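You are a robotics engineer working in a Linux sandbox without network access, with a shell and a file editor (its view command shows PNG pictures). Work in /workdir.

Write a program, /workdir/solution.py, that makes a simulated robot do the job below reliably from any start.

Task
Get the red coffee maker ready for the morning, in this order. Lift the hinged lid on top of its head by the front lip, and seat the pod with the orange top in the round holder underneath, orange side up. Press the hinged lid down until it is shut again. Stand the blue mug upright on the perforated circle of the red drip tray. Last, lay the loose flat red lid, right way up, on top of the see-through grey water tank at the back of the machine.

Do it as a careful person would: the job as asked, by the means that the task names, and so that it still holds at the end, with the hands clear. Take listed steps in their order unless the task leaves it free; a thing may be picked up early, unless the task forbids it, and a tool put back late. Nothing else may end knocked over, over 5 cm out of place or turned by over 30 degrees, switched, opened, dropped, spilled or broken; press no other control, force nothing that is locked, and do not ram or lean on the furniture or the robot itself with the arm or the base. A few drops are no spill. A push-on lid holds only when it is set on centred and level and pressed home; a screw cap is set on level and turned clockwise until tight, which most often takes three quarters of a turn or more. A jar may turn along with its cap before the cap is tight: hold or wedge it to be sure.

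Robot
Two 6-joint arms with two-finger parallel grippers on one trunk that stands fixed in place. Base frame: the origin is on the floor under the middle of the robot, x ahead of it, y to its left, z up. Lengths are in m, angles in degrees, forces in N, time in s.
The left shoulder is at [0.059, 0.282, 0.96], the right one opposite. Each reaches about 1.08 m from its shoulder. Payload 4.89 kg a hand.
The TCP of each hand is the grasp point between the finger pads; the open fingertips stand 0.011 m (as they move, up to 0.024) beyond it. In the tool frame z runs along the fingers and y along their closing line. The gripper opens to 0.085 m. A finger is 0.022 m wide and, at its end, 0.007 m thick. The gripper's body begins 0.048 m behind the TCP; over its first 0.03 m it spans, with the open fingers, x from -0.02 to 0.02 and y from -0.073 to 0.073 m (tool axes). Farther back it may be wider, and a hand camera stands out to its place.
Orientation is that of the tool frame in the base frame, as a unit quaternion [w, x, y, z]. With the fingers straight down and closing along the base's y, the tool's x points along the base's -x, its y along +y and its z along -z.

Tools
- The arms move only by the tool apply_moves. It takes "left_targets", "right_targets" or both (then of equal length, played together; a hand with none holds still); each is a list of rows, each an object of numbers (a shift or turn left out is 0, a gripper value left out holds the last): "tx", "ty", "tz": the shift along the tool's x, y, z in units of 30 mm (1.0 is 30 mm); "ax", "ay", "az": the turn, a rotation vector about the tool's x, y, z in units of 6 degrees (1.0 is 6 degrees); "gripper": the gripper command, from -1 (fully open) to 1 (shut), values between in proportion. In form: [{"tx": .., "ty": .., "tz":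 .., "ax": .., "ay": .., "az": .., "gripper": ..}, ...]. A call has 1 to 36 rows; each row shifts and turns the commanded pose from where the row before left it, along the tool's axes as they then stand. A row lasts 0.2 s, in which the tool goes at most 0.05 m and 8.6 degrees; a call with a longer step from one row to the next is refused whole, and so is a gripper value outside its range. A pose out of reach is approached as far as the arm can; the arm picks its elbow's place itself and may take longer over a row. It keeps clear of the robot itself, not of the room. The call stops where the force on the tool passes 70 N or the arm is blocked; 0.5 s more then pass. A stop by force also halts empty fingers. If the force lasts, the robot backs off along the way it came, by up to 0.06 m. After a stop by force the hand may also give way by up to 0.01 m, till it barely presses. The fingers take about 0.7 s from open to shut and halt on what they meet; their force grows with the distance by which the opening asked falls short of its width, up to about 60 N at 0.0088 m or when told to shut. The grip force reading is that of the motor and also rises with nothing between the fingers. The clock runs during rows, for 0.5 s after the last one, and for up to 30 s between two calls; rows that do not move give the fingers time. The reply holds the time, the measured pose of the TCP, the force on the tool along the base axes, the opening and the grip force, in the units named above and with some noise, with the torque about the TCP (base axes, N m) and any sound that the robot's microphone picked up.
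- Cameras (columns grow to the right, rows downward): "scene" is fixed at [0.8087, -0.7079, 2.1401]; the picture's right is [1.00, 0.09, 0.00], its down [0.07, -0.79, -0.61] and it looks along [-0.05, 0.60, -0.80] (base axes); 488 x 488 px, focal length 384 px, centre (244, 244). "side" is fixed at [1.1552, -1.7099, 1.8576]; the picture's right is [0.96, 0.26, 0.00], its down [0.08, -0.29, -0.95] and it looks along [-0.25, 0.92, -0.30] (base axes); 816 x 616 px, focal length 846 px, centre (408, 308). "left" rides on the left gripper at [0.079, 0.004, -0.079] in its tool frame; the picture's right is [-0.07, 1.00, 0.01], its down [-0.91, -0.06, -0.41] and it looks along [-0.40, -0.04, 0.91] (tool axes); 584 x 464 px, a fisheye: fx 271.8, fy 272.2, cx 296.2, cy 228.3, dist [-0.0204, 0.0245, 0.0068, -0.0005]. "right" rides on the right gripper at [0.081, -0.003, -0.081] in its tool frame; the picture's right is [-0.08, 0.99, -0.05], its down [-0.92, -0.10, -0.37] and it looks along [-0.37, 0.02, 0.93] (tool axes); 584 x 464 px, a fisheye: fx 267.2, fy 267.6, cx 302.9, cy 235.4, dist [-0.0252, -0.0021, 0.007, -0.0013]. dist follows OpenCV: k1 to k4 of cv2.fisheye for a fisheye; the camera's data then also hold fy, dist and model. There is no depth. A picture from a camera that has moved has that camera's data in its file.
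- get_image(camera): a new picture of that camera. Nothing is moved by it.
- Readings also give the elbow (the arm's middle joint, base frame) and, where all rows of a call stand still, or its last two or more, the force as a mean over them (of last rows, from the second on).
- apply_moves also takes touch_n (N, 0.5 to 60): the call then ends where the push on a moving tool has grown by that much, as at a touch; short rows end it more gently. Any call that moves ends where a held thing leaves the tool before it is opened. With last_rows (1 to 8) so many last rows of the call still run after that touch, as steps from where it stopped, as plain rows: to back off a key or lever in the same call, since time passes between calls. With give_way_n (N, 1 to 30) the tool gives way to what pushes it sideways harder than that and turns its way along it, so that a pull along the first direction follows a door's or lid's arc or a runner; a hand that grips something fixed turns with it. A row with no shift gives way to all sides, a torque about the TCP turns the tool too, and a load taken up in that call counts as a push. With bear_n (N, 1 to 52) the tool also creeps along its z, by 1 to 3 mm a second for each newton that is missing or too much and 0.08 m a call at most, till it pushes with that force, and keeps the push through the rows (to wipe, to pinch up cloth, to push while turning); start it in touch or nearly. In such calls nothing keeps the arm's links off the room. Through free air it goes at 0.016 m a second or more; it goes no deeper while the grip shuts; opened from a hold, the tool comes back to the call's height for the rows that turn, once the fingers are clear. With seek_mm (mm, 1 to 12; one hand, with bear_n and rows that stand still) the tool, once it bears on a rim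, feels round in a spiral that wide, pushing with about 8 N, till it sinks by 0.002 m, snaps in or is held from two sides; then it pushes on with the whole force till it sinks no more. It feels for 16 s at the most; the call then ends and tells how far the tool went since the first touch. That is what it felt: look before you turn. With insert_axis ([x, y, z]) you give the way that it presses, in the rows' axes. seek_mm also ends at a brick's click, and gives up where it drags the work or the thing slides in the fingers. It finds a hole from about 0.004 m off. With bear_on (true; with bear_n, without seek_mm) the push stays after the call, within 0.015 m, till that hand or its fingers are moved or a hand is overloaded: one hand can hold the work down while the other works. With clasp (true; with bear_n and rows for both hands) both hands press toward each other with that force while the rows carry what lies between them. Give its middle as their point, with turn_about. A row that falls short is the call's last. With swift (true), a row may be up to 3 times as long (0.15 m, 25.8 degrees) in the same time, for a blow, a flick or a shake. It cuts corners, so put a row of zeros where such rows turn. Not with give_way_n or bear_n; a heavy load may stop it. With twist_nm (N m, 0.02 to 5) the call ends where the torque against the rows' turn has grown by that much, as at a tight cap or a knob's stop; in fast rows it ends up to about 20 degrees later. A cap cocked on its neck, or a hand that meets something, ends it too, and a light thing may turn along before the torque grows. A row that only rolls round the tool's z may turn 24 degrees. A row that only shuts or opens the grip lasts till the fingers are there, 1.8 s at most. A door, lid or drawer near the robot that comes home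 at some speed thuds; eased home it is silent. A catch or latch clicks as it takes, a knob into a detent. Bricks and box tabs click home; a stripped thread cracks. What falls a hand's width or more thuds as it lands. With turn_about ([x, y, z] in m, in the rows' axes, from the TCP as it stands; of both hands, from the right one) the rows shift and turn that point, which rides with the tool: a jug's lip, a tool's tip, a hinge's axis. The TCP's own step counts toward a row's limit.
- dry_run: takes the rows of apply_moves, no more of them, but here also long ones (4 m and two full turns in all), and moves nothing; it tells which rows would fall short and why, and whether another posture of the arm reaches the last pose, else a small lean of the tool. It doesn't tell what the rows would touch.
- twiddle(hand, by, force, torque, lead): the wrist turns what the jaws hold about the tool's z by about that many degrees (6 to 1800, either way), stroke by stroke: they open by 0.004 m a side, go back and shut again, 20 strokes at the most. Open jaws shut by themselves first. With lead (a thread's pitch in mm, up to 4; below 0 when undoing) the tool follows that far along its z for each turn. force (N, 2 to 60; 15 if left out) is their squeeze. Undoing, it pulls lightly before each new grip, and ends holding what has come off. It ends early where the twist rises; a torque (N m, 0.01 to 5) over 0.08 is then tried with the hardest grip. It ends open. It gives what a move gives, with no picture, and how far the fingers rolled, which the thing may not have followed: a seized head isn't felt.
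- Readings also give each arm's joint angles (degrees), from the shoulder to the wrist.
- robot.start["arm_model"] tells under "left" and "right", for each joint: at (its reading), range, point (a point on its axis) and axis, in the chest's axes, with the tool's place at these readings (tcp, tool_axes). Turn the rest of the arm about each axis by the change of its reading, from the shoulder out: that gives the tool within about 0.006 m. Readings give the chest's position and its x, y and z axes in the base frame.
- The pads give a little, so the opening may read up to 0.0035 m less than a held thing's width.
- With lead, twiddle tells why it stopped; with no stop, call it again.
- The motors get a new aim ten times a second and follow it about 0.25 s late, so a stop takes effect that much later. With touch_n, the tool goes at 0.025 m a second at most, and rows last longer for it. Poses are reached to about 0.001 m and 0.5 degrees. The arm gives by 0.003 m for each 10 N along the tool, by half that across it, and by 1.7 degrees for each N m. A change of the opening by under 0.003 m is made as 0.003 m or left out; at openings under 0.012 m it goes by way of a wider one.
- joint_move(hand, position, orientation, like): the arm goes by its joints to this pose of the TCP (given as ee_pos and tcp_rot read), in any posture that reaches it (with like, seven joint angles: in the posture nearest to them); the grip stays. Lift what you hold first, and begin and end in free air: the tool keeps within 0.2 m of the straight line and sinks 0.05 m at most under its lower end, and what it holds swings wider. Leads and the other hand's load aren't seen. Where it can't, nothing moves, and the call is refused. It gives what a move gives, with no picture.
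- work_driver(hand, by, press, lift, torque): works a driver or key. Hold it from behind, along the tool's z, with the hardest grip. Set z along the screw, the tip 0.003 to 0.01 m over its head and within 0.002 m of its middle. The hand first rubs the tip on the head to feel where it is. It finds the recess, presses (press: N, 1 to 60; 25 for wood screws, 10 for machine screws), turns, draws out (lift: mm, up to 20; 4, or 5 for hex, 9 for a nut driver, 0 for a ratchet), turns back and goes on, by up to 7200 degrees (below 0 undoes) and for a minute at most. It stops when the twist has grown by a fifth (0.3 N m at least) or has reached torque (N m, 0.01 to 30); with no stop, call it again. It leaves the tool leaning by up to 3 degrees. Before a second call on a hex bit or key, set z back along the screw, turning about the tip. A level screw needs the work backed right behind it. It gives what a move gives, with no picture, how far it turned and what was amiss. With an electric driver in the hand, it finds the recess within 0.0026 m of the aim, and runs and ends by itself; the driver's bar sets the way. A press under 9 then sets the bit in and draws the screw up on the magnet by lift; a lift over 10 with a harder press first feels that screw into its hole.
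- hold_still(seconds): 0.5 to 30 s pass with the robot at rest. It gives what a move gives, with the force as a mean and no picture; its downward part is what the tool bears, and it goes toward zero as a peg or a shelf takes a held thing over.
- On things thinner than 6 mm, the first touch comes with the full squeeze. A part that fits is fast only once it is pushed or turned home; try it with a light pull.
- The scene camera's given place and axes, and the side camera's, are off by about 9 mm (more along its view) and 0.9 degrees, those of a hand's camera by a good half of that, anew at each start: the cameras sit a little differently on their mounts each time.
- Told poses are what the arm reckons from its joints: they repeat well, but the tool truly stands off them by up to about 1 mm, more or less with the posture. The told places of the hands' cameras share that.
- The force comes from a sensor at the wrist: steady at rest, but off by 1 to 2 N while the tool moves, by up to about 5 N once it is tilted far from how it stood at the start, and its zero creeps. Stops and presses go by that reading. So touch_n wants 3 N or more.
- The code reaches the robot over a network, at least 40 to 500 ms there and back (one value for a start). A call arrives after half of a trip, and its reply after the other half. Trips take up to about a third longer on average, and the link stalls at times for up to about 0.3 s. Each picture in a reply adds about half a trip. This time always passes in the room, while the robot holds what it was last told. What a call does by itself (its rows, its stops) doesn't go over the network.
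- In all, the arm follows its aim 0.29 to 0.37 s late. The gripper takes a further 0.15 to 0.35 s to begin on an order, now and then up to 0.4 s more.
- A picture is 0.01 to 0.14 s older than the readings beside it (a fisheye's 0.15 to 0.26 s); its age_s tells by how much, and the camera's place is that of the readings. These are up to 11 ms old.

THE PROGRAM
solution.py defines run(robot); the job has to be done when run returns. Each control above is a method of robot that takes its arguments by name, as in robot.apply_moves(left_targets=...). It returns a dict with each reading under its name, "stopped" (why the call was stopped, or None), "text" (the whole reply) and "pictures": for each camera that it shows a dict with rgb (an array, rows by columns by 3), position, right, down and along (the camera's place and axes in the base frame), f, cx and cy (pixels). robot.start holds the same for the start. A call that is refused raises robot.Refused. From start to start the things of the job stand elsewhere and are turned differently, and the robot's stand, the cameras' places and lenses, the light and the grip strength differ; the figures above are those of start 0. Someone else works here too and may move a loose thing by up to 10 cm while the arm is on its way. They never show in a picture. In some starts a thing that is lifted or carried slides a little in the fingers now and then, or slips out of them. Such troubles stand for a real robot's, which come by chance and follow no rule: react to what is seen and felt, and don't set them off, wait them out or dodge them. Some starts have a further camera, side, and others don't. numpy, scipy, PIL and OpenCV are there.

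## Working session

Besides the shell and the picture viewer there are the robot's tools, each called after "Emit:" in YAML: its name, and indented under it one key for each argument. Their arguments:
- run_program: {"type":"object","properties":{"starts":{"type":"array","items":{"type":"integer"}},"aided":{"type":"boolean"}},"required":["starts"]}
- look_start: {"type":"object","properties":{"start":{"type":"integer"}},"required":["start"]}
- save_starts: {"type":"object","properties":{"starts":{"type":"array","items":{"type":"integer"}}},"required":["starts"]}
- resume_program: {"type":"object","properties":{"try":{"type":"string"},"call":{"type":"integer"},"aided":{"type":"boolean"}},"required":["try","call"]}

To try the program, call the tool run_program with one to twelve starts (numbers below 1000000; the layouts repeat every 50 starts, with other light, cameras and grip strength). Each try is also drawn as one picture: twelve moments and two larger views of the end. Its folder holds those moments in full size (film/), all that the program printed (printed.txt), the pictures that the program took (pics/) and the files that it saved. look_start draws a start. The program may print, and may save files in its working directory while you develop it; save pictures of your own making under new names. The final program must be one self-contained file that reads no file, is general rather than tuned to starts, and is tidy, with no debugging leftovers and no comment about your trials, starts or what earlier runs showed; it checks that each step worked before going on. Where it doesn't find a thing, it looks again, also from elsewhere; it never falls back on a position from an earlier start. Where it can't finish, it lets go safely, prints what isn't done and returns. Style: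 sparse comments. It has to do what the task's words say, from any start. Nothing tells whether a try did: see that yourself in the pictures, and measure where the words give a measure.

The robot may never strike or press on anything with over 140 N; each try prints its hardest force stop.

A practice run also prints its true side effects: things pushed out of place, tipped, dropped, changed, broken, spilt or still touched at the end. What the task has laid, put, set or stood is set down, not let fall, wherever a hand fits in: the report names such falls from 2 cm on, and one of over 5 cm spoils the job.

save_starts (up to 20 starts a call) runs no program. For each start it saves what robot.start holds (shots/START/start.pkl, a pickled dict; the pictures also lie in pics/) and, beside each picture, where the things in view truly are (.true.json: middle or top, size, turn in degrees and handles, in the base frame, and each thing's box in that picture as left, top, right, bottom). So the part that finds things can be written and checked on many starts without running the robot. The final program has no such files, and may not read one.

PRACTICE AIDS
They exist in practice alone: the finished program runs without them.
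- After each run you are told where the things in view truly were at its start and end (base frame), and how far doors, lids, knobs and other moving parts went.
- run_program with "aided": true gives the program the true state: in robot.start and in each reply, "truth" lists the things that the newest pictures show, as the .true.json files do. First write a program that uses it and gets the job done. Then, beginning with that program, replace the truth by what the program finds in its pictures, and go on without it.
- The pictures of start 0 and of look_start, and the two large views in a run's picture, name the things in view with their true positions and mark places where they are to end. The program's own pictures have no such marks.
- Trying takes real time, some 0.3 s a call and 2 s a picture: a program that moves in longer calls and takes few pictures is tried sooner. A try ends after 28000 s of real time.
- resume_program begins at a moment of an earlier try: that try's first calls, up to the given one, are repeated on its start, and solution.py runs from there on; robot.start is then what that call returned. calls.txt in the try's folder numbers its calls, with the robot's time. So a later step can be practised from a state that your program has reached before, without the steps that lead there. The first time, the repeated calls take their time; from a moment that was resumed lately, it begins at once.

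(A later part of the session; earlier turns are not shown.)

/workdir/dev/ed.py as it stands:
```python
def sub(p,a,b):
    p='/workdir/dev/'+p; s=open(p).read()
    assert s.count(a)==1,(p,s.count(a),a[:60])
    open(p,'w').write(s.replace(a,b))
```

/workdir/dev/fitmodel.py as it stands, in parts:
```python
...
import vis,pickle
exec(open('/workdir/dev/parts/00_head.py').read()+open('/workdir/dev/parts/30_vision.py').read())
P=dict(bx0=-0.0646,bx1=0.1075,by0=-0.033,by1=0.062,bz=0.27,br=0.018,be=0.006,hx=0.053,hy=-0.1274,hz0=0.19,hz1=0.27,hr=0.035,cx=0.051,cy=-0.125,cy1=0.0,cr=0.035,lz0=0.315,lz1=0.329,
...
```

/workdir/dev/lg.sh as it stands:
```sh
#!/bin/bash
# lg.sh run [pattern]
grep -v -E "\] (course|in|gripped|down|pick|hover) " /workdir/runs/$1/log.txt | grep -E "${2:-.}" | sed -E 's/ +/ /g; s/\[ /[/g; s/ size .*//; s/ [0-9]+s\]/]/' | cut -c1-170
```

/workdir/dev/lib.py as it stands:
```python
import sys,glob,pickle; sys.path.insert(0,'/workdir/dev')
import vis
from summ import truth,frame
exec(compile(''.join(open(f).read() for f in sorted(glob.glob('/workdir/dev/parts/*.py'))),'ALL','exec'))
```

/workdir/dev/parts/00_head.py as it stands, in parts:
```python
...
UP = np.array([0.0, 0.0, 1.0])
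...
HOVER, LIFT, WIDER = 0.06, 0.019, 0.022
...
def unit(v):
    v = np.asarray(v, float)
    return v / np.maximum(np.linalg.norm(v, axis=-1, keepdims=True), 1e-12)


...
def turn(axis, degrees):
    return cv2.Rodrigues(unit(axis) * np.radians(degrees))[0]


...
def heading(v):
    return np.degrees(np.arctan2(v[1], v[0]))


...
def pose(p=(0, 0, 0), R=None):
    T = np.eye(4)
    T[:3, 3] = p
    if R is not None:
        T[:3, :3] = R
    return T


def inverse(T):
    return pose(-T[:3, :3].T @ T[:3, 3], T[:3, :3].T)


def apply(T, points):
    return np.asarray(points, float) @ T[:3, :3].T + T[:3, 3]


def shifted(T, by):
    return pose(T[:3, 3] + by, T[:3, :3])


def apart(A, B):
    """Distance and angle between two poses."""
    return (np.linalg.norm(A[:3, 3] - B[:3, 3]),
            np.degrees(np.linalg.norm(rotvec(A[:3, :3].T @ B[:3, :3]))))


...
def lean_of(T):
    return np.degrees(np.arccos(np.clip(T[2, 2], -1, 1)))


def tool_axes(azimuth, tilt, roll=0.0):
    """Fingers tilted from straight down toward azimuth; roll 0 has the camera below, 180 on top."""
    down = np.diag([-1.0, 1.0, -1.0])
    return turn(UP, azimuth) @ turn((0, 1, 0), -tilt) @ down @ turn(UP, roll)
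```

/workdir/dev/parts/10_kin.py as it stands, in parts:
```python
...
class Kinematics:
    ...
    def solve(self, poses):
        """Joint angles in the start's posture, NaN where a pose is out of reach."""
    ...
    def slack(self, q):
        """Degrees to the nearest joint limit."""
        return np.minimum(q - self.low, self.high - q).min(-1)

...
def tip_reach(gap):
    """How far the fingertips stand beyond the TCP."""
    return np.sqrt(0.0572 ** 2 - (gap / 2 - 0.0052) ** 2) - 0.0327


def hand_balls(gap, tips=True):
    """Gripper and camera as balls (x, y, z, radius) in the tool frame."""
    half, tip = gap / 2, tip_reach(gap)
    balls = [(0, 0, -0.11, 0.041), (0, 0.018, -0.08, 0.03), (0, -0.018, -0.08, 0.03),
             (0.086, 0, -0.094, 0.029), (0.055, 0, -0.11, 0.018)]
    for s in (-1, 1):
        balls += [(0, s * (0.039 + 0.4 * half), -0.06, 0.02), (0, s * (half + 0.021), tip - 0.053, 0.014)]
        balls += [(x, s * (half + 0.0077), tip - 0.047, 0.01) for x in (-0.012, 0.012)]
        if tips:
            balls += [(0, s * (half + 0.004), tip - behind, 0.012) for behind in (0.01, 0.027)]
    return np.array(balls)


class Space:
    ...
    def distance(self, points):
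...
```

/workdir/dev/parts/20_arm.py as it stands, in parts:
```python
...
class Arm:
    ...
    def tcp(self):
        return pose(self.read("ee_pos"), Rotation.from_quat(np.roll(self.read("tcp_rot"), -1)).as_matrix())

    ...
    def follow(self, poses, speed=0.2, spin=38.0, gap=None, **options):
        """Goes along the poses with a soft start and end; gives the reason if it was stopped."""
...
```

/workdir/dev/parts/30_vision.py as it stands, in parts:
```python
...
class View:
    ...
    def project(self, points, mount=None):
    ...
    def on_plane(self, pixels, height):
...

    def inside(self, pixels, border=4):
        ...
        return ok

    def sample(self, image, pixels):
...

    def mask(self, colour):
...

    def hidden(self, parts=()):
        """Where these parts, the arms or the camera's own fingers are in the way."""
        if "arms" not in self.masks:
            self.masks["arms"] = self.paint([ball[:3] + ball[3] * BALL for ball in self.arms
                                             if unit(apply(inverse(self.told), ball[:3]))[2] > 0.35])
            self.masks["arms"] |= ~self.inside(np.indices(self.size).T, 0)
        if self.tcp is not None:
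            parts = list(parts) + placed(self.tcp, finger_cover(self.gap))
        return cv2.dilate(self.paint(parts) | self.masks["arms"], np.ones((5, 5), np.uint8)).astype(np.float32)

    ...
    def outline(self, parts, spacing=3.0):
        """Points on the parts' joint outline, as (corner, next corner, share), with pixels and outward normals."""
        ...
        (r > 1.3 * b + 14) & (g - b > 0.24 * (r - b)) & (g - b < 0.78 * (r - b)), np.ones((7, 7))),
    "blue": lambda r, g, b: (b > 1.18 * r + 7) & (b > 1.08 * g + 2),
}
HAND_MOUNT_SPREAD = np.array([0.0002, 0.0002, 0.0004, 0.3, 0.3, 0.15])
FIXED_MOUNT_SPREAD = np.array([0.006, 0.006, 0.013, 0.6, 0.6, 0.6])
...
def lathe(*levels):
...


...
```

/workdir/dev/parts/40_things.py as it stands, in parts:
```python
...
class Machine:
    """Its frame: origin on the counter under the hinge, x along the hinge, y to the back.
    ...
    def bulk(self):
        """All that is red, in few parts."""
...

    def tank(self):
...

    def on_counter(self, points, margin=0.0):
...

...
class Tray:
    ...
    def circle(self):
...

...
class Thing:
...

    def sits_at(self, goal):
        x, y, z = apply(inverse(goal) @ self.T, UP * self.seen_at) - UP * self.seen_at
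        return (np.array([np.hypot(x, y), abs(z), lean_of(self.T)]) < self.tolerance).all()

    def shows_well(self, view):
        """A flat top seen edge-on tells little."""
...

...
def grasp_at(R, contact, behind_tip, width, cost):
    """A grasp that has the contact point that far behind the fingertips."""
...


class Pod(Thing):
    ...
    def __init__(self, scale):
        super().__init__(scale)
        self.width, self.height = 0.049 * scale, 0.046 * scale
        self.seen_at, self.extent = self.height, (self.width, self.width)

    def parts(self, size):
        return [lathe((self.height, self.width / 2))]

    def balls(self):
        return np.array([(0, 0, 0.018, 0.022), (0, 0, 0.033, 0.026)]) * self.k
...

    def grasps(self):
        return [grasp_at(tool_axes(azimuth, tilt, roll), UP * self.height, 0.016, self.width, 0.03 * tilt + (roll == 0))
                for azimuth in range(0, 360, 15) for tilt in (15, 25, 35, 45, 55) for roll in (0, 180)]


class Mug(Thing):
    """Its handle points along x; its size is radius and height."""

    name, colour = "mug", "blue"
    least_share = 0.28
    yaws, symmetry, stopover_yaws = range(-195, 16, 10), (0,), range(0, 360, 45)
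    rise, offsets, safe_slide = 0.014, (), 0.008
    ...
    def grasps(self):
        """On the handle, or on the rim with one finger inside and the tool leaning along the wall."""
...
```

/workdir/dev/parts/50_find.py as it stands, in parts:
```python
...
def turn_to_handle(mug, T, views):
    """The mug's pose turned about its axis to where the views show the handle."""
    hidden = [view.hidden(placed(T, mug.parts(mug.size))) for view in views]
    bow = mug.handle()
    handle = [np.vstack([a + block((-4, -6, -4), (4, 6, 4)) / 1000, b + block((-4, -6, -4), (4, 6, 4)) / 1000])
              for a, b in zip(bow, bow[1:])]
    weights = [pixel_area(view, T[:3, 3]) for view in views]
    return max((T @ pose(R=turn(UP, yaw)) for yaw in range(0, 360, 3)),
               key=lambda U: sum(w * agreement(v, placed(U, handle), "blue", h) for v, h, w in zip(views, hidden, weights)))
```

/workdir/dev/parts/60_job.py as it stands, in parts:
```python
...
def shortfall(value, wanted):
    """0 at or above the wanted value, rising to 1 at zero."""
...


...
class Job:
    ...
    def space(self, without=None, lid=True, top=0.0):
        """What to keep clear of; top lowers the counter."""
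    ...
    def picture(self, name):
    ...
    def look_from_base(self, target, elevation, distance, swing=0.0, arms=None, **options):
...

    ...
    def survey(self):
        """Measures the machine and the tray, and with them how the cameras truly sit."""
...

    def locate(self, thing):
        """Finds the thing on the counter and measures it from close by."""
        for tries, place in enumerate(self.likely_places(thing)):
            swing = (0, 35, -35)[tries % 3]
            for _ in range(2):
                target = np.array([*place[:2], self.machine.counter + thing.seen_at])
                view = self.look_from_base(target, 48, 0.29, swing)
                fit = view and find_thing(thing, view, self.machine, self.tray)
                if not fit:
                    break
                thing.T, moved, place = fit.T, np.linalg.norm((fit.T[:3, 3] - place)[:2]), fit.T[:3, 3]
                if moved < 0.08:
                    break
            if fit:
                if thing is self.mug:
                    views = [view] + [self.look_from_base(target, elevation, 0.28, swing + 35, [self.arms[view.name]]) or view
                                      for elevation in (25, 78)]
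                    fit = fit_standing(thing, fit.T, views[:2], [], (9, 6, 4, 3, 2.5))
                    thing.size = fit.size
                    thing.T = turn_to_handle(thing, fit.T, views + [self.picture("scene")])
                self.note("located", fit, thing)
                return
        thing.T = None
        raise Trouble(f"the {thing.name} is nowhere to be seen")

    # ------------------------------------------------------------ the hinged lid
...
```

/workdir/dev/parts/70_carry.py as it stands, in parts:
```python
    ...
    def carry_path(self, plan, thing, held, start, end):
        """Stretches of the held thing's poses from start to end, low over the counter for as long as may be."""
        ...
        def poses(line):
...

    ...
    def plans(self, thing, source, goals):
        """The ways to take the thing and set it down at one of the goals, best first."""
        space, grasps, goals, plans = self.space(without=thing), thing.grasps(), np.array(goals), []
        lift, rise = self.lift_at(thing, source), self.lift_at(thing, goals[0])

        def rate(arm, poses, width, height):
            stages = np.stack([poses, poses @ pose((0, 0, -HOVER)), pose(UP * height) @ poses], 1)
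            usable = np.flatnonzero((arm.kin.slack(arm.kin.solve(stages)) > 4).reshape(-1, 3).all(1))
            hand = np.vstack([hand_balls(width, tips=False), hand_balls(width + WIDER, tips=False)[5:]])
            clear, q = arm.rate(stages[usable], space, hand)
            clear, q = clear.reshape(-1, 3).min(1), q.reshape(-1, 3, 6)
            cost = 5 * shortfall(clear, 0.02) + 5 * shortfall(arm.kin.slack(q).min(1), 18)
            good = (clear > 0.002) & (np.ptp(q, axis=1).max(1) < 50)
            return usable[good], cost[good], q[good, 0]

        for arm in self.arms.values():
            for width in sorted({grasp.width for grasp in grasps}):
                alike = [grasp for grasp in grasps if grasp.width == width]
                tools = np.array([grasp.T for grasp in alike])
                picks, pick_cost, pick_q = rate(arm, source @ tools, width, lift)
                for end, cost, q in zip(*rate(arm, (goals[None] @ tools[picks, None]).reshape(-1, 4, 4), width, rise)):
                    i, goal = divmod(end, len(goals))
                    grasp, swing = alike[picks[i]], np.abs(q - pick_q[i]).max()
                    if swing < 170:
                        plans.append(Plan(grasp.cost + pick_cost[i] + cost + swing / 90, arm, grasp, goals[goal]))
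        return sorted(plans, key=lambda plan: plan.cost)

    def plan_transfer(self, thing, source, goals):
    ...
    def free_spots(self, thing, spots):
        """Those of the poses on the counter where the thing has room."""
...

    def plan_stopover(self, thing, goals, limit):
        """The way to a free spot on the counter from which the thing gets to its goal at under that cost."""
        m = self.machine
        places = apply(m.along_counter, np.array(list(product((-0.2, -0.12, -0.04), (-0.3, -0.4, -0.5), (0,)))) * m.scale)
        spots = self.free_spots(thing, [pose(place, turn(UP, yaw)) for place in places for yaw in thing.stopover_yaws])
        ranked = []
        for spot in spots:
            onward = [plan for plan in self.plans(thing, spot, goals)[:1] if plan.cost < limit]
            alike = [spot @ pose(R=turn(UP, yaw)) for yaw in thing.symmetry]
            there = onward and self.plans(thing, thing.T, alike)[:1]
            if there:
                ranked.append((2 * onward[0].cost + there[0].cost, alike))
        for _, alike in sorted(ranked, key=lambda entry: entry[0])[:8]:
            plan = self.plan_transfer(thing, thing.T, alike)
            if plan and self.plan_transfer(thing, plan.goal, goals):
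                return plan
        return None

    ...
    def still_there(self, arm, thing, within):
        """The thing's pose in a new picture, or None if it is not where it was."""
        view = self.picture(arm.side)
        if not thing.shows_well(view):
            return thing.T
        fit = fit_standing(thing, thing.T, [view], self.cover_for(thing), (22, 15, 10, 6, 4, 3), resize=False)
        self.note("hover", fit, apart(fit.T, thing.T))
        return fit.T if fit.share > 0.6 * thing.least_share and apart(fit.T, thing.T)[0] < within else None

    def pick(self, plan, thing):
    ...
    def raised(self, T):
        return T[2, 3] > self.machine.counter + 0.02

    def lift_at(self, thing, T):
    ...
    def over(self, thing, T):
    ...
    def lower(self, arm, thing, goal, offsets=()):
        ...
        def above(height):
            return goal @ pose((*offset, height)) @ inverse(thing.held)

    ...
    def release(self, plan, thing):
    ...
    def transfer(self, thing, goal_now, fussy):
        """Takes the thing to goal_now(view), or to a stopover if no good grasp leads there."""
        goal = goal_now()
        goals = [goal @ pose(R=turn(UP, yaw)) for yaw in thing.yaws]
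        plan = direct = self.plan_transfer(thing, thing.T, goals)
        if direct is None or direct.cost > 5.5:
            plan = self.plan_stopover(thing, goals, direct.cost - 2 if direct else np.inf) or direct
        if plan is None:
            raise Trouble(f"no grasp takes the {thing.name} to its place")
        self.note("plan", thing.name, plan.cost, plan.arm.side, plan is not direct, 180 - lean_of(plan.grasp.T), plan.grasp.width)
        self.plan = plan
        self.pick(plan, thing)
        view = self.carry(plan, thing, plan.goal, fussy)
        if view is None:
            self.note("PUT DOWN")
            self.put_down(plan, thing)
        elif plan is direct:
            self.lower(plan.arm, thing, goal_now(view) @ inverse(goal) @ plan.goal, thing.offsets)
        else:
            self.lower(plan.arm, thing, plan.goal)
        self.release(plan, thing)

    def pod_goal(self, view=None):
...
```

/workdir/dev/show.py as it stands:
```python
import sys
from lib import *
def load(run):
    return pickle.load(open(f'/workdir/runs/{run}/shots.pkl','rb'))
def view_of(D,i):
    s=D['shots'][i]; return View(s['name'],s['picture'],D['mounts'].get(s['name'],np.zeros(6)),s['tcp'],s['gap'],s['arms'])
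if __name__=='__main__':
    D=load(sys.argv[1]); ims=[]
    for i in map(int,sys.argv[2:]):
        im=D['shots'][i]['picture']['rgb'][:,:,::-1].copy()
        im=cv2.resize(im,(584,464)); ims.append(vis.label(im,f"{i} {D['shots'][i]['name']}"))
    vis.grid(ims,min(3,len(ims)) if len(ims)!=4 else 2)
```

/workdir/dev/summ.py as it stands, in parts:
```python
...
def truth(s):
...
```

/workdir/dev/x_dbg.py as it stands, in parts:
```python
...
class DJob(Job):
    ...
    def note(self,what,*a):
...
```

View /workdir/dev/m1.png

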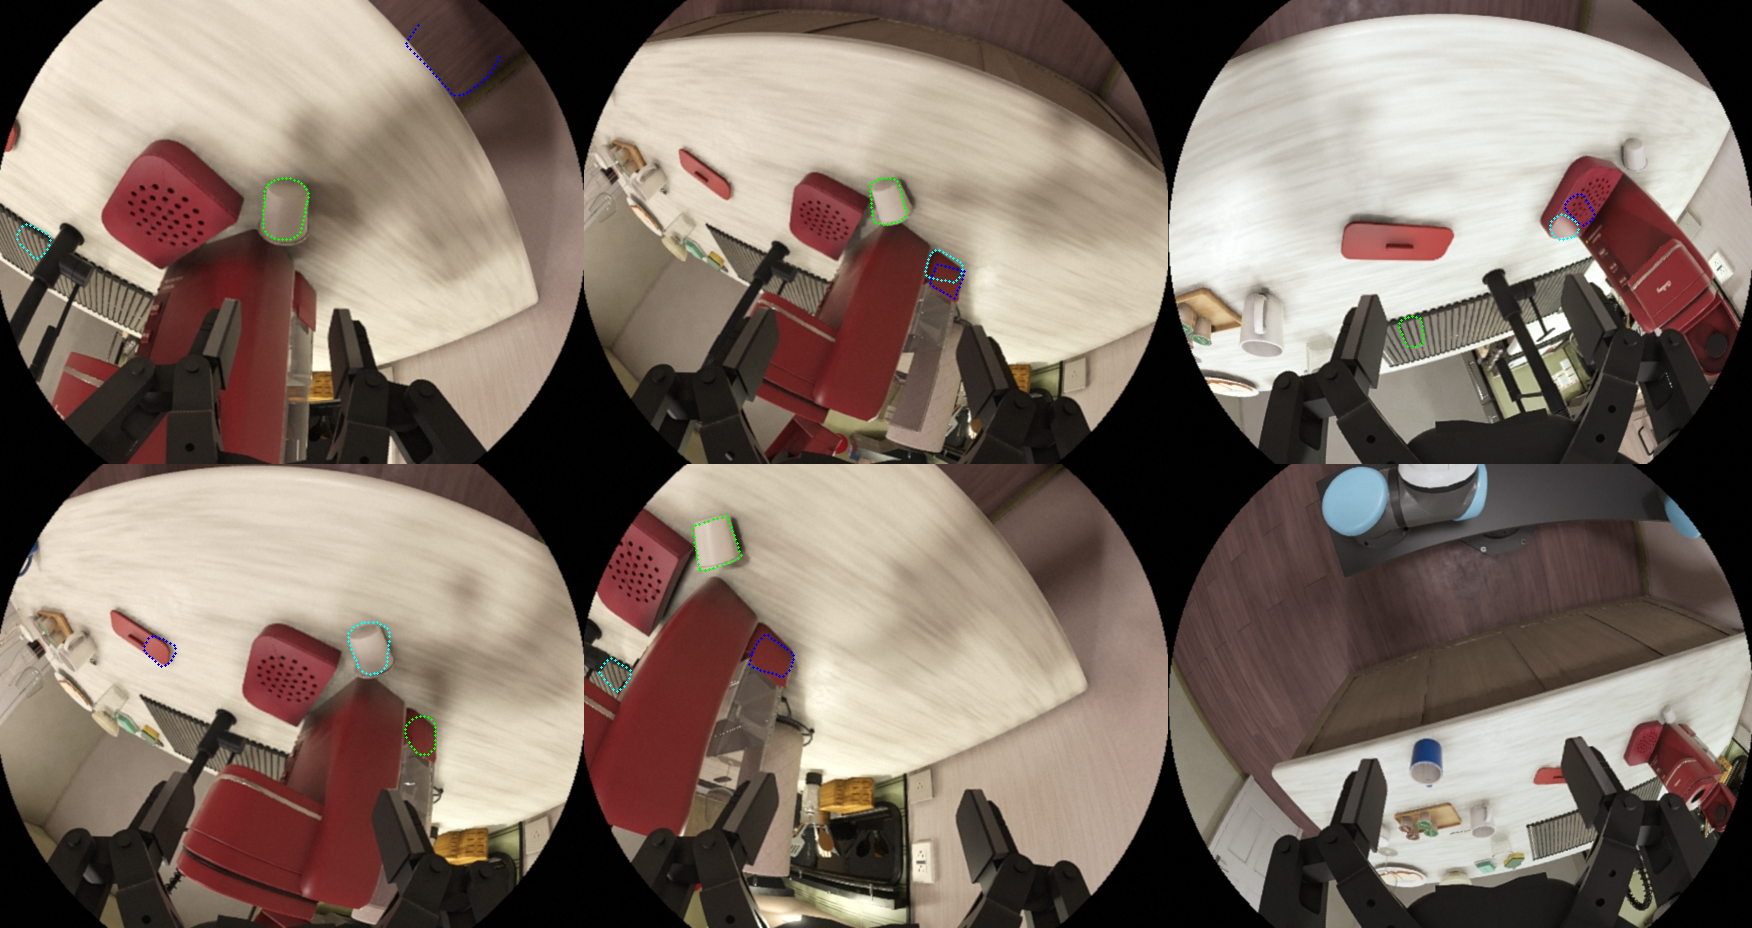

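```bash
cd /workdir/dev; python3 - <<'E'
from ed import sub
sub('parts/30_vision.py','''    def hidden(self, parts=()):''','''    def edges(self):
        """Complex numbers at twice the angle of each edge's normal, of size near 1 where the edge is clear."""
        if "edges" not in self.masks:
            down, right = np.gradient(np.log(cv2.GaussianBlur(self.rgb, (0, 0), 1.2) + 20), axis=(0, 1))
            slope = right + 1j * down
            self.masks["edges"] = (slope ** 2).sum(2) / ((np.abs(slope) ** 2).sum(2) + 0.018 ** 2) * (self.hidden() < 0.5)
        return self.masks["edges"]

    def along_edges(self, part, shifts):
        """How well the part's outline runs along edges, from -1 to 1, for each shift in pixels."""
        pixels, normals = self.outline([part])[3:]
        at = np.clip(np.round(pixels + shifts[:, None]).astype(int), 0, self.size - 1)
        return (self.edges()[at[..., 1], at[..., 0]] @ (normals @ (1, -1j)) ** 2).real / (len(pixels) + 3)

    def hidden(self, parts=()):''')
sub('parts/30_vision.py','''    "blue": lambda r, g, b: (b > 1.18 * r + 7) & (b > 1.08 * g + 2),
''','''    "blue": lambda r, g, b: (b > 1.18 * r + 7) & (b > 1.08 * g + 2),
    "pale": lambda r, g, b: (g > 60) & (r < 1.3 * g) & (b < 1.15 * r),
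''')
sub('parts/40_things.py','''        self.seen_at, self.extent = self.height, (self.width, self.width)
''','''        self.seen_at, self.extent = self.height, (self.width, self.width)
        self.body = lathe((0, 0.0182), (0.046, 0.0235)) * scale
        on_side = pose(UP * 0.0212 * scale, turn((0, 1, 0), 82)) @ pose(-UP * self.height / 2)
        self.lying = [pose(R=turn(UP, yaw)) @ on_side for yaw in range(0, 360, 20)]
        self.rests = self.lying + [np.eye(4), pose(UP * self.height, turn((0, 1, 0), 180))]
''')
open('parts/50_find.py','a').write('''

def spot_fallen(pod, view, machine):
    """Where the view shows the pod's pale body, lying any way."""
    shifts, best = np.mgrid[-22:23:2, -22:23:2].reshape(2, -1).T, (0.45, None)
    pale = cv2.blur(np.maximum(view.mask("pale"), view.mask("orange")), (19, 19)) > 0.9
    pale &= view.hidden(machine.bulk() + machine.tank()) < 0.5
    for pixel in np.mgrid[40:view.size[0]:40, 40:view.size[1]:40].reshape(2, -1).T:
        place = view.on_plane(pixel, machine.counter + pod.height / 2) - UP * pod.height / 2
        if view.inside(pixel, 35) and machine.on_counter(place) and np.linalg.norm(place - view.told[:3, 3]) < 0.5:
            scores = np.max([view.along_edges(apply(pose(place) @ rest, pod.body), shifts) for rest in pod.rests], 0)
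            scores *= pale[tuple((pixel + shifts).T[::-1])]
            if scores.max() > best[0]:
                best = scores.max(), view.on_plane(pixel + shifts[scores.argmax()], machine.counter + pod.height / 2)
    return best[1]


def fit_fallen(pod, views, places):
    """(score, pose) of the pod as it rests near one of the places."""
    def best_shift(T, reach, step):
        moves = np.mgrid[-reach:reach + 1, -reach:reach + 1, :1].reshape(3, -1).T * step
        body, scores = apply(T, pod.body), 0
        for view in views:
            shifts = view.project(body.mean(0) + moves) - view.project(body.mean(0))
            facing = unit(view.told[:3, 3] - apply(T, UP * pod.height)) @ T[:3, 2]
            top = view.project(apply(T, lathe((pod.height, 0.4 * pod.width)))) + shifts[:, None]
            orange = view.sample(view.mask("orange"), top).mean(1) - 0.25
            scores = scores + view.along_edges(body, shifts) + 0.6 * np.clip(facing - 0.15, 0, 0.5) * orange
        return scores.max() / len(views), shifted(T, moves[scores.argmax()])

    def turned(T, yaw):
        middle = apply(T, UP * pod.height / 2)
        return pose(middle, turn(UP, yaw)) @ shifted(T, -middle)

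    rough = sorted((best_shift(pose(place) @ rest, 9, 0.002) for place in places for rest in pod.rests), key=lambda r: -r[0])
    return max((best_shift(turned(T, yaw), 4, 0.0006) for _, T in rough[:4] for yaw in range(-12, 13, 3)), key=lambda r: r[0])
''')
E
cat > t_fall.py <<'E'
from show import *
import time
D=load('030_start13'); m=Machine(D['shots'][30]['machine']); pod=Pod(m.scale)
V={i:view_of(D,i) for i in (21,23,26,27,28,29,30,31,32)}
for i,v in V.items():
    t0=time.time(); p=spot_fallen(pod,v,m); print(i,p,f'{time.time()-t0:.1f}s')
for ids in ((21,23,31,32),(23,32),(31,32),(21,31),(23,31)):
    t0=time.time(); s,T=fit_fallen(pod,[V[i] for i in ids],[np.array([0.745,0.275,m.counter]),np.array([0.745,0.275,m.counter+0.035])])
    print(ids,round(s,2),apply(T,UP*pod.height/2),round(lean_of(T)),round(heading(T[:,2])),f'{time.time()-t0:.1f}s')
E
python3 t_fall.py
```

```text
21 [0.7532 0.2725 0.9136] 1.0s
23 [0.7483 0.2711 0.9136] 0.8s
26 [1.2811 0.8103 0.9136] 0.6s
27 None 0.0s
28 None 0.8s
29 [ 0.6477 -0.495   0.9136] 0.8s
30 [ 0.9089 -0.595   0.9136] 0.7s
31 [0.7467 0.2687 0.9136] 0.7s
32 [0.7495 0.2724 0.9136] 0.7s
(21, 23, 31, 32) 0.73 [0.7496 0.2704 0.9119] 82 34 0.2s
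(23, 32) 0.75 [0.7498 0.271  0.9119] 82 34 0.1s
(31, 32) 0.72 [0.7496 0.2704 0.9119] 82 34 0.1s
(21, 31) 0.74 [0.749  0.2698 0.9119] 82 34 0.1s
(23, 31) 0.73 [0.7484 0.2704 0.9119] 82 31 0.1s
```

```bash
cd /workdir/dev; python3 - <<'E'
from ed import sub
F='parts/50_find.py'
sub(F,'''def spot_fallen(pod, view, machine):
    """Where the view shows the pod's pale body, lying any way."""''','''def spot_fallen(pod, view, machine, space):
    """The pixel at which the view shows the pod's pale body, lying any way."""''')
sub(F,'''            scores *= pale[tuple((pixel + shifts).T[::-1])]
            if scores.max() > best[0]:
                best = scores.max(), view.on_plane(pixel + shifts[scores.argmax()], machine.counter + pod.height / 2)
''','''            free = space.distance(view.on_plane(pixel + shifts, machine.counter + pod.height / 2) + UP * 0.035) > 0
            scores *= free & pale[tuple((pixel + shifts).T[::-1])]
            if scores.max() > best[0]:
                best = scores.max(), pixel + shifts[scores.argmax()]
''')
F='parts/40_things.py'
sub(F,'''    def grasps(self):
        return [grasp_at(tool_axes(azimuth, tilt, roll), UP * self.height, 0.016, self.width, 0.03 * tilt + (roll == 0))
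                for azimuth in range(0, 360, 15) for tilt in (15, 25, 35, 45, 55) for roll in (0, 180)]
''','''    def grasps(self):
        """On the rim; if it has fallen over, also round the body or from end to end."""
        out = [grasp_at(tool_axes(azimuth, tilt, roll), UP * self.height, 0.016, self.width, 0.03 * tilt + (roll == 0))
               for azimuth, tilt, roll in product(self.yaws, (15, 25, 35, 45, 55), (0, 180))]
        if self.fallen():
            out += [grasp_at(tool_axes(*way), UP * 0.55 * self.height, 0.008, 0.87 * self.width, 1.5)
                    for way in product(self.yaws, range(70, 143, 12), (0, 180))]
            out += [grasp_at(tool_axes(azimuth, 90, roll), UP * 0.5 * self.height, 0.008, self.height, 2.5)
                    for azimuth, roll in product(range(-60, 61, 15), (-90, 90))]
        return out
''')
sub(F,'''    def sits_at(self, goal):''','''    def fallen(self):
        return lean_of(self.T) > 60

    def sits_at(self, goal):''')
F='parts/60_job.py'
sub(F,'''                self.note("located", fit, thing)
                return
''','''                self.note("located", fit, thing)
                return
            if view and thing is self.pod and self.locate_fallen(view):
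                return
''')
sub(F,'''    def locate(self, thing):''','''    def locate_fallen(self, view):
        pod = self.pod
        pixel = spot_fallen(pod, view, self.machine, self.space(without=pod))
        if pixel is None:
            return False
        middles = [view.on_plane(pixel, z + pod.height / 2) for z in (self.machine.counter, self.tray.circle()[2])]
        pod.T = pose(middles[0])
        views = [self.look_from_base(middles[0], elevation, 0.23, swing) for swing, elevation in ((-50, 45), (0, 75), (50, 45))]
        score, pod.T = fit_fallen(pod, [view, *filter(None, views)], middles - UP * pod.height / 2)
        self.note("LYING", score * 100, pod)
        return score > 0.45

    def locate(self, thing):''')
F='parts/70_carry.py'
sub(F,'''            usable = np.flatnonzero((arm.kin.slack(arm.kin.solve(stages)) > 4).reshape(-1, 3).all(1))
''','''            usable = np.flatnonzero(np.abs(poses[:, 2, 1]) < 0.22)
            usable = usable[(arm.kin.slack(arm.kin.solve(stages[usable])) > 4).reshape(-1, 3).all(1)]
''')
sub(F,'''                picks, pick_cost, pick_q = rate(arm, source @ tools, width, lift)
''','''                picks, pick_cost, pick_q = rate(arm, source @ tools, width, lift)
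                tips = np.array([apply(T, fingertips(width + WIDER)) for T in source @ tools[picks]]).reshape(-1, 8, 3)
                pick_cost += 8 * shortfall(np.maximum(roomier.distance(tips).min(1), 0), 0.003) * (not self.raised(source))
''')
sub(F,'''        lift, rise = self.lift_at(thing, source), self.lift_at(thing, goals[0])
''','''        roomier, lift, rise = self.space(thing, top=-0.03), self.lift_at(thing, source), self.lift_at(thing, goals[0])
''')
sub(F,'''    def plan_stopover(self, thing, goals, limit):
        """The way to a free spot on the counter from which the thing gets to its goal at under that cost."""
        m = self.machine
        places = apply(m.along_counter, np.array(list(product((-0.2, -0.12, -0.04), (-0.3, -0.4, -0.5), (0,)))) * m.scale)
        spots = self.free_spots(thing, [pose(place, turn(UP, yaw)) for place in places for yaw in thing.stopover_yaws])
        ranked = []
        for spot in spots:
            onward = [plan for plan in self.plans(thing, spot, goals)[:1] if plan.cost < limit]
            alike = [spot @ pose(R=turn(UP, yaw)) for yaw in thing.symmetry]
''','''    def stopovers(self, thing):
        m = self.machine
        places = apply(m.along_counter, np.array(list(product((-0.2, -0.12, -0.04), (-0.3, -0.4, -0.5), (0,)))) * m.scale)
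        return self.free_spots(thing, [pose(place, turn(UP, yaw)) for place in places for yaw in thing.stopover_yaws])

    def plan_righting(self, pod):
        """The way to stand the fallen pod up on a free spot, or else to lay it so that this can be done next."""
        spots = sorted(self.stopovers(pod), key=lambda spot: apart(spot, pod.T)[0])[:4]
        plan = self.plan_transfer(pod, pod.T, [T for spot in spots for T in spun(spot, pod.yaws)])
        if plan and plan.cost < 9:
            return plan
        for spot in spots:
            handy = [T for T in spot @ pod.lying if any(p.cost < 5 for p in self.plans(pod, T, spun(spot, pod.yaws)))]
            laying = handy and self.plan_transfer(pod, pod.T, [U for T in handy for U in spun(T, pod.yaws)])
            if laying and (plan is None or laying.cost < plan.cost):
                return laying
        return plan

    def plan_stopover(self, thing, goals, limit):
        """The way to a free spot on the counter from which the thing gets to its goal at under that cost."""
        ranked = []
        for spot in self.stopovers(thing):
            onward = [plan for plan in self.plans(thing, spot, goals)[:1] if plan.cost < limit]
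            alike = spun(spot, thing.symmetry)
''')
sub(F,'''        goals = [goal @ pose(R=turn(UP, yaw)) for yaw in thing.yaws]
        plan = direct = self.plan_transfer(thing, thing.T, goals)
        if direct is None or direct.cost > 5.5:
''','''        goals = spun(goal, thing.yaws)
        plan = direct = None if thing.fallen() else self.plan_transfer(thing, thing.T, goals)
        if thing.fallen():
            plan = self.plan_righting(thing)
        elif direct is None or direct.cost > 5.5:
''')
sub(F,'''        if not thing.shows_well(view):
            return thing.T''','''        if thing.fallen() or not thing.shows_well(view):
            return thing.T''')
sub(F,'''            return goal @ pose((*offset, height)) @ inverse(thing.held)''','''            return shifted(goal @ pose((*offset, 0)), UP * height) @ inverse(thing.held)''')
sub(F,'''        return T[2, 3] > self.machine.counter + 0.02''','''        return T[2, 3] > self.machine.counter + (0.025 if lean_of(T) < 120 else 0.06)''')
sub('parts/00_head.py','''def apart(A, B):''','''def spun(T, yaws):
    return [T @ pose(R=turn(UP, yaw)) for yaw in yaws]


def apart(A, B):''')
sub('parts/10_kin.py','''def hand_balls(gap, tips=True):''','''def fingertips(gap):
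    """Corners of the fingers' outer sides."""
    return np.array([(x, side * (gap / 2 + thick), tip_reach(gap) - behind) for x in (-0.011, 0.011) for side in (-1, 1)
                     for thick, behind in ((0.007, 0), (0.014, 0.025))])


def hand_balls(gap, tips=True):''')
sub('parts/50_find.py','''    return max((T @ pose(R=turn(UP, yaw)) for yaw in range(0, 360, 3)),''','''    return max(spun(T, range(0, 360, 3)),''')
E
cat > x_drop.py <<'E'

def work(self):
    self.survey(); pod=self.pod; rng=np.random.default_rng(int(self.machine.counter*1e6))
    for n in range(9):
        try:
            self.locate(pod)
            if pod.fallen():
                self.transfer(pod,self.pod_goal,False); continue
            if n>6: break
            self.machine=Machine([*self.machine.values[:5],76])
            plan=self.plan=self.plan_transfer(pod,pod.T,spun(self.pod_goal(),pod.yaws))
            path=np.vstack(self.carry_path(plan,pod,inverse(plan.grasp.T),self.over(pod,pod.T),self.over(pod,plan.goal)))
            self.machine=Machine([*self.machine.values[:5],0])
            self.pick(plan,pod)
            j=rng.integers(len(path)//3,len(path)-6)
            plan.arm.follow(path[:j]@inverse(pod.held),0.15,30)
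            at=plan.arm.tcp@pod.held; pod.T=at
            self.release(plan,pod); self.picture('scene'); t=self.truth['mild coffee pod']
            self.note('PUT',f"drop h{at[2,3]-self.machine.counter:.2f} tilt {t['tilt']} moved {np.linalg.norm((t['centre']-at[:3,3])[:2]):.2f} z {t['centre'][2]-self.machine.counter:.3f}")
        except Trouble as e:
            self.note('TROUBLE',str(e))
            if 'nowhere' in str(e): break
DJob.work=work
E
./build.sh parts/*.py x_dbg.py x_drop.py
```

```text
(no output)
```

Emit:
run_program:
  starts: [17,18]
  aided: true

```text
start 17: the program ran to its end; ended at 232 s after 115 calls; force stops 0; side effects: pod tipped; pod was dropped, not set down; picture: runs/031_start17/film.png
truly, at the start (base frame, m): coffee maker lid middle [0.795, 0.28, 1.236], turned to -0.0 degrees (shut 0.0, open 80.0); mild coffee pod middle [0.672, -0.058, 0.959], turned 154.0 degrees; mug middle [0.7, -0.237, 0.986], turned 104.0 degrees; drip tray top [0.764, 0.225, 0.973], turned -10.0 degrees; water tank lid middle [0.809, -0.081, 0.948], turned -7.0 degrees; coffee maker water tank middle [0.876, 0.408, 1.091], turned 155.0 degrees
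truly, at the end (base frame, m): coffee maker lid middle [0.795, 0.28, 1.236], turned to -0.0 degrees (shut 0.0, open 80.0); mild coffee pod middle [0.755, 0.306, 0.957], turned 65.0 degrees; pod holder top [0.788, 0.266, 1.177], turned -25.0 degrees; mug middle [0.7, -0.237, 0.986], turned 104.0 degrees; drip tray top [0.764, 0.224, 0.973], turned -10.0 degrees; water tank lid middle [0.809, -0.081, 0.948], turned -7.0 degrees; coffee maker water tank middle [0.876, 0.408, 1.091], turned 155.0 degrees; pod coffee maker middle [0.839, 0.328, 1.076], turned -25.0 degrees; coffee maker drip tray middle [0.783, 0.219, 0.956], turned -10.0 degrees; six ounce brew button middle [0.87, 0.271, 1.058], slid to -0.0 (shut 0.0, open 0.002); eight ounce brew button middle [0.87, 0.271, 1.089], slid to -0.0 (shut 0.0, open 0.002); coffee maker power button middle [0.87, 0.271, 1.023], slid to -0.0 (shut 0.0, open 0.002); coffee maker cord middle [0.944, 0.479, 0.952]; tap lever middle [0.983, 0.153, 0.994], turned to 0.0 degrees (shut 0.0, open 55.0)
truly, parts that move: coffee maker lid turns from 0 (shut) to 80 (open) degrees: -0 at the start, -0 to -0 on the way, -0 at the end; eight ounce brew button slides from 0 (shut) to 2 (open) mm: -0 at the start, -0 to -0 on the way, -0 at the end; six ounce brew button slides from 0 (shut) to 2 (open) mm: -0 at the start, -0 to -0 on the way, -0 at the end; coffee maker power button slides from 0 (shut) to 2 (open) mm: -0 at the start, -0 to -0 on the way, -0 at the end; tap lever turns from 0 (shut) to 55 (open) degrees: 0 at the start, 0 to 0 on the way, 0 at the end

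start 18: the program ran to its end; ended at 312 s after 187 calls; force stops 0; side effects: none; picture: runs/031_start18/film.png
truly, at the start (base frame, m): coffee maker lid middle [0.829, 0.122, 1.258], turned to -0.0 degrees (shut 0.0, open 80.0); mild coffee pod middle [0.706, -0.141, 0.95], turned -168.0 degrees; mug middle [0.647, -0.484, 0.975], turned 180.0 degrees; drip tray top [0.793, 0.081, 0.961], turned -19.0 degrees; water tank lid middle [0.827, -0.197, 0.938], turned -94.0 degrees; coffee maker water tank middle [0.931, 0.256, 1.096], turned 150.0 degrees
truly, at the end (base frame, m): coffee maker lid middle [0.829, 0.122, 1.258], turned to -0.0 degrees (shut 0.0, open 80.0); mild coffee pod middle [0.684, 0.164, 0.95], turned 14.0 degrees; mug middle [0.647, -0.484, 0.975], turned 180.0 degrees; drip tray top [0.794, 0.081, 0.961], turned -20.0 degrees; water tank lid middle [0.827, -0.197, 0.938], turned -94.0 degrees; coffee maker water tank middle [0.931, 0.256, 1.096], turned 150.0 degrees; pod coffee maker middle [0.883, 0.171, 1.08], turned -30.0 degrees; coffee maker drip tray middle [0.814, 0.071, 0.944], turned -20.0 degrees; eight ounce brew button middle [0.912, 0.105, 1.095], slid to -0.0 (shut 0.0, open 0.002); six ounce brew button middle [0.912, 0.105, 1.06], slid to -0.0 (shut 0.0, open 0.002); coffee maker power button middle [0.912, 0.105, 1.021], slid to -0.0 (shut 0.0, open 0.002)
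truly, parts that move: coffee maker lid turns from 0 (shut) to 80 (open) degrees: -0 at the start, -0 to -0 on the way, -0 at the end; eight ounce brew button slides from 0 (shut) to 2 (open) mm: -0 at the start, -0 to -0 on the way, -0 at the end; six ounce brew button slides from 0 (shut) to 2 (open) mm: -0 at the start, -0 to -0 on the way, -0 at the end; coffee maker power button slides from 0 (shut) to 2 (open) mm: -0 at the start, -0 to -0 on the way, -0 at the end; tap lever turns from 0 (shut) to 55 (open) degrees: 0 at the start, 0 to 0 on the way, 0 at the end
```

```bash
cd /workdir/dev; python3 brief.py 031 | cut -c1-1500
```

```text
17: S0.59[0.5 -0.4 0.9] [31 p14] PUT drop h0.02 tilt 0 moved 0.01 z 0.020 [40 p19] LYING 91.0 pod err [0.9 -0.5 1.6] yaw 0.0 lean 0.0/0 [50 p23] SOUND heard: thud [52 p24] PUT drop h0.29 tilt 82 moved 0.09 z 0.018 [61 p29] LYING 70.4 pod err [1.1 0.1 1.9] yaw 0.0 lean 82.0/82 [61 p29] TROUBLE no grasp takes the pod to its place [70 p34] LYING 70.5 pod err [1. 0.1 1.9] yaw 0.0 lean 82.0/82 [70 p34] TROUBLE no grasp takes the pod to its place [79 p39] LYING 71.4 pod err [0.7 -0.7 1.9] yaw 0.0 lean 82.0/82 [79 p39] TROUBLE no grasp takes the pod to its place [88 p44] LYING 73.5 pod err [0.4 -0.1 1.9] yaw 0.0 lean 82.0/82 [88 p44] TROUBLE no grasp takes the pod to its place [97 p49] LYING 69.9 pod err [1.1 -0.5 1.9] yaw 0.0 lean 82.0/82 [97 p49] TROUBLE no grasp takes the pod to its place [106 p54] LYING 70.6 pod err [0.4 0.3 1.9] yaw 0.0 lean 82.0/82 [106 p54] TROUBLE no grasp takes the pod to its place [115 p59] LYING 70.9 pod err [0.5 0.4 1.9] yaw 0.0 lean 82.0/82 [115 p59] TROUBLE no grasp takes the pod to its place [115 p59] FINAL lid -0.0 mug 482.2/0 tank 493.6/0 yaw 0.0
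18: S0.61[0.4 -2.3 1.2] [31 p14] PUT drop h0.04 tilt 0 moved 0.02 z 0.021 [40 p19] LYING 96.3 pod err [-1.1 -1.3 2.2] yaw 0.0 lean 0.0/0 [50 p23] SOUND heard: thud [52 p24] PUT drop h0.11 tilt 82 moved 0.07 z 0.019 [61 p29] LYING 69.0 pod err [0.2 -0.6 2.4] yaw 0.0 lean 82.0/82 |pod 2.8 L via 90.0 slid6 slid27 [76 p36] carry stopped TOUCH [79 p37] carry stopped TOUCH [82 p38] carry stopped TOUCH [82 p38] PUT DOWN [95 p43] LYING 56.1 pod err [0.6 -0.1 2.4] yaw 0.0 lean 82.0/82 |pod 3.2 R via 70.0 [127 p56] STOP r 7 (left hand): the held thing left the tool; the commanded pose [130 p57] PUT drop h0.02 tilt 82 moved 0.08 z 0.019 [140 p62] LYING 37.0 pod err [-2. 3.7 2.4] yaw 0.0 lean 82.0/82 [150 p68] LYING 53.4 pod err [0.2 0. 2.4] yaw 0.0 lean 82.0/82 |pod 7.5 R via 82.0 [184 p82] PUT drop h0.02 tilt 0 moved 0.01 z 0.021 [187 p84] FINAL lid -0.0 mug 579.0/0 tank 464.8/0 yaw 0.0
```

```bash
cd /workdir/dev; ./lg.sh 031_start18 | sed -n 10,52p | cut -c1-135; python3 show.py 031_start18 16 28 33 34 36 61
```

```text
[52 p24] PUT drop h0.11 tilt 82 moved 0.07 z 0.019
[61 p29] LYING 69.0 pod err [0.2 -0.6 2.4] yaw 0.0 lean 82.0/82
[61 p29] plan pod 2.8 left True 90.0 0.0475
[67 p32] hold fit 0.00/0 [0. 0. 0. 0. 0. 0.] 0.048 pod err [0.2 -0.6 2.7] yaw 0.0 lean 82.0/82
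[69 p33] hold fit 0.00/0 [0. 0. 0. 0. 0. 0.] 0.048 pod err [-0. -0.2 2.6] yaw 0.0 lean 82.0/82
[71 p34] hold fit 0.00/0 [0. 0. 0. 0. 0. 0.] 0.0476 SLID 6.2 pod err [-0.8 -0.8 8.8] yaw 0.0 lean 81.2/82
[73 p35] hold fit 0.00/0 [0. 0. 0. 0. 0. 0.] 0.0476 SLID 6.0 pod err [-0.6 -0.8 8.7] yaw 0.0 lean 82.2/83
[76 p36] hold fit 0.00/0 [0. 0. 0. 0. 0. 0.] 0.0476 SLID 26.9 pod err [2.2 -7.2 28.6] yaw 0.0 lean 82.3/82
[76 p36] carry stopped TOUCH
[79 p37] hold fit 0.00/0 [0. 0. 0. 0. 0. 0.] 0.0476 SLID 26.8 pod err [1.5 -6.7 28.6] yaw 0.0 lean 82.6/82
[79 p37] carry stopped TOUCH
[82 p38] hold fit 0.00/0 [0. 0. 0. 0. 0. 0.] 0.0476 SLID 26.8 pod err [1.8 -7.1 28.5] yaw 0.0 lean 82.4/82
[82 p38] carry stopped TOUCH
[82 p38] PUT DOWN
[95 p43] LYING 56.1 pod err [0.6 -0.1 2.4] yaw 0.0 lean 82.0/82
[95 p43] plan pod 3.2 right True 70.0 0.044
[101 p46] hold fit 0.97/86 [-2.1 -0.6 0. -1.3 -0.5 -2.9] 0.0476 pod err [1.1 2.1 2.7] yaw 0.0 lean 82.6/82
[103 p47] hold fit 0.98/88 [-0.1 0.1 0.1 0.2 -0.1 -0.5] 0.0476 pod err [0.4 2. 2.9] yaw 0.0 lean 82.7/82
[105 p48] hold fit 1.00/90 [0.1 0.1 -0.5 0.1 0.3 0.5] 0.0476 pod err [0.3 1. 3. ] yaw 0.0 lean 55.0/55
[107 p49] hold fit 0.99/88 [-0. -0. -0.3 0.3 0.1 0.2] 0.0476 pod err [0.5 -1. 2.4] yaw 0.0 lean 25.4/25
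[109 p50] hold fit 1.00/89 [0.1 0.1 0.1 0.1 0. -0.2] 0.0476 pod err [0.3 -1.6 1.9] yaw 0.0 lean 0.1/0
[112 p50] lowered TOUCH [-0.7 -1.7 0.9] [0.2 0.3 0.3] pod err [0. -1.7 2.5] yaw 0.0 lean 0.2/0
[117 p52] located fit 0.86/37 pod err [-0.6 -0.6 2.2] yaw 0.0 lean 0.0/0
[124 p55] hold fit 0.52/32 [-0.1 0.1 -0.2 1.8 -0.7 0. ] 0.0499 pod err [-2.5 0.2 2.2] yaw 0.0 lean 1.9/0
[126 p56] hold fit 0.57/34 [-0. -0.1 -0.6 0.2 0.5 0.2] 0.0499 pod err [-3.2 -0.2 1.3] yaw 0.0 lean 0.5/0
[127 p56] STOP stopped in row 7 (left hand): the held thing left the tool; the commanded pose is now the measured one
[130 p57] PUT drop h0.02 tilt 82 moved 0.08 z 0.019
[140 p62] LYING 37.0 pod err [-2. 3.7 2.4] yaw 0.0 lean 82.0/82
[150 p68] LYING 53.4 pod err [0.2 0. 2.4] yaw 0.0 lean 82.0/82
[150 p68] plan pod 7.5 right True 82.0 0.044
[156 p71] hold fit 1.00/86 [-0.9 -0.8 0.3 -0.9 -0.4 -4. ] 0.0472 pod err [0.3 1.3 3.1] yaw 0.0 lean 82.5/82
[158 p72] hold fit 1.00/86 [-0.1 -0. -0.3 -0.3 0.1 -0.1] 0.0472 pod err [0.4 1.4 3.2] yaw 0.0 lean 82.4/82
[160 p73] hold fit 1.00/85 [0. -0.1 -0.3 0.5 0. 0.2] 0.0472 pod err [-0.2 0.4 3. ] yaw 0.0 lean 55.8/56
[162 p74] hold fit 1.00/86 [-0. -0.2 0.2 -0.3 0.1 0.8] 0.0472 pod err [0.8 -1.7 2.2] yaw 0.0 lean 26.3/26
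[164 p75] hold fit 0.97/85 [-0. 0.5 0.2 -0.2 -0.2 -0.3] 0.0472 pod err [1.1 -2.4 1.9] yaw 0.0 lean 0.6/1
[166 p75] lowered TOUCH [-0.2 -1. -0.5] [0.7 0.4 12.8] pod err [1.3 -1.5 2.1] yaw 0.0 lean 0.4/0
[171 p77] located fit 1.00/43 pod err [-1. -0.5 2.2] yaw 0.0 lean 0.0/0
[178 p80] hold fit 0.35/21 [0. 0. 0.5 1.1 2.6 -0.1] 0.0503 pod err [-3.3 0.4 3.2] yaw 0.0 lean 2.8/0
[180 p81] hold fit 0.49/30 [-0.1 0. -0.6 0.1 0.7 -0.1] 0.0503 pod err [-3.1 -0.4 1.4] yaw 0.0 lean 0.7/0
[184 p82] PUT drop h0.02 tilt 0 moved 0.01 z 0.021
[187 p84] located fit 0.98/40 pod err [-1.4 -1.3 2.2] yaw 0.0 lean 0.0/0
[187 p84] FINAL lid -0.0 mug 579.0/0 tank 464.8/0 yaw 0.0
```

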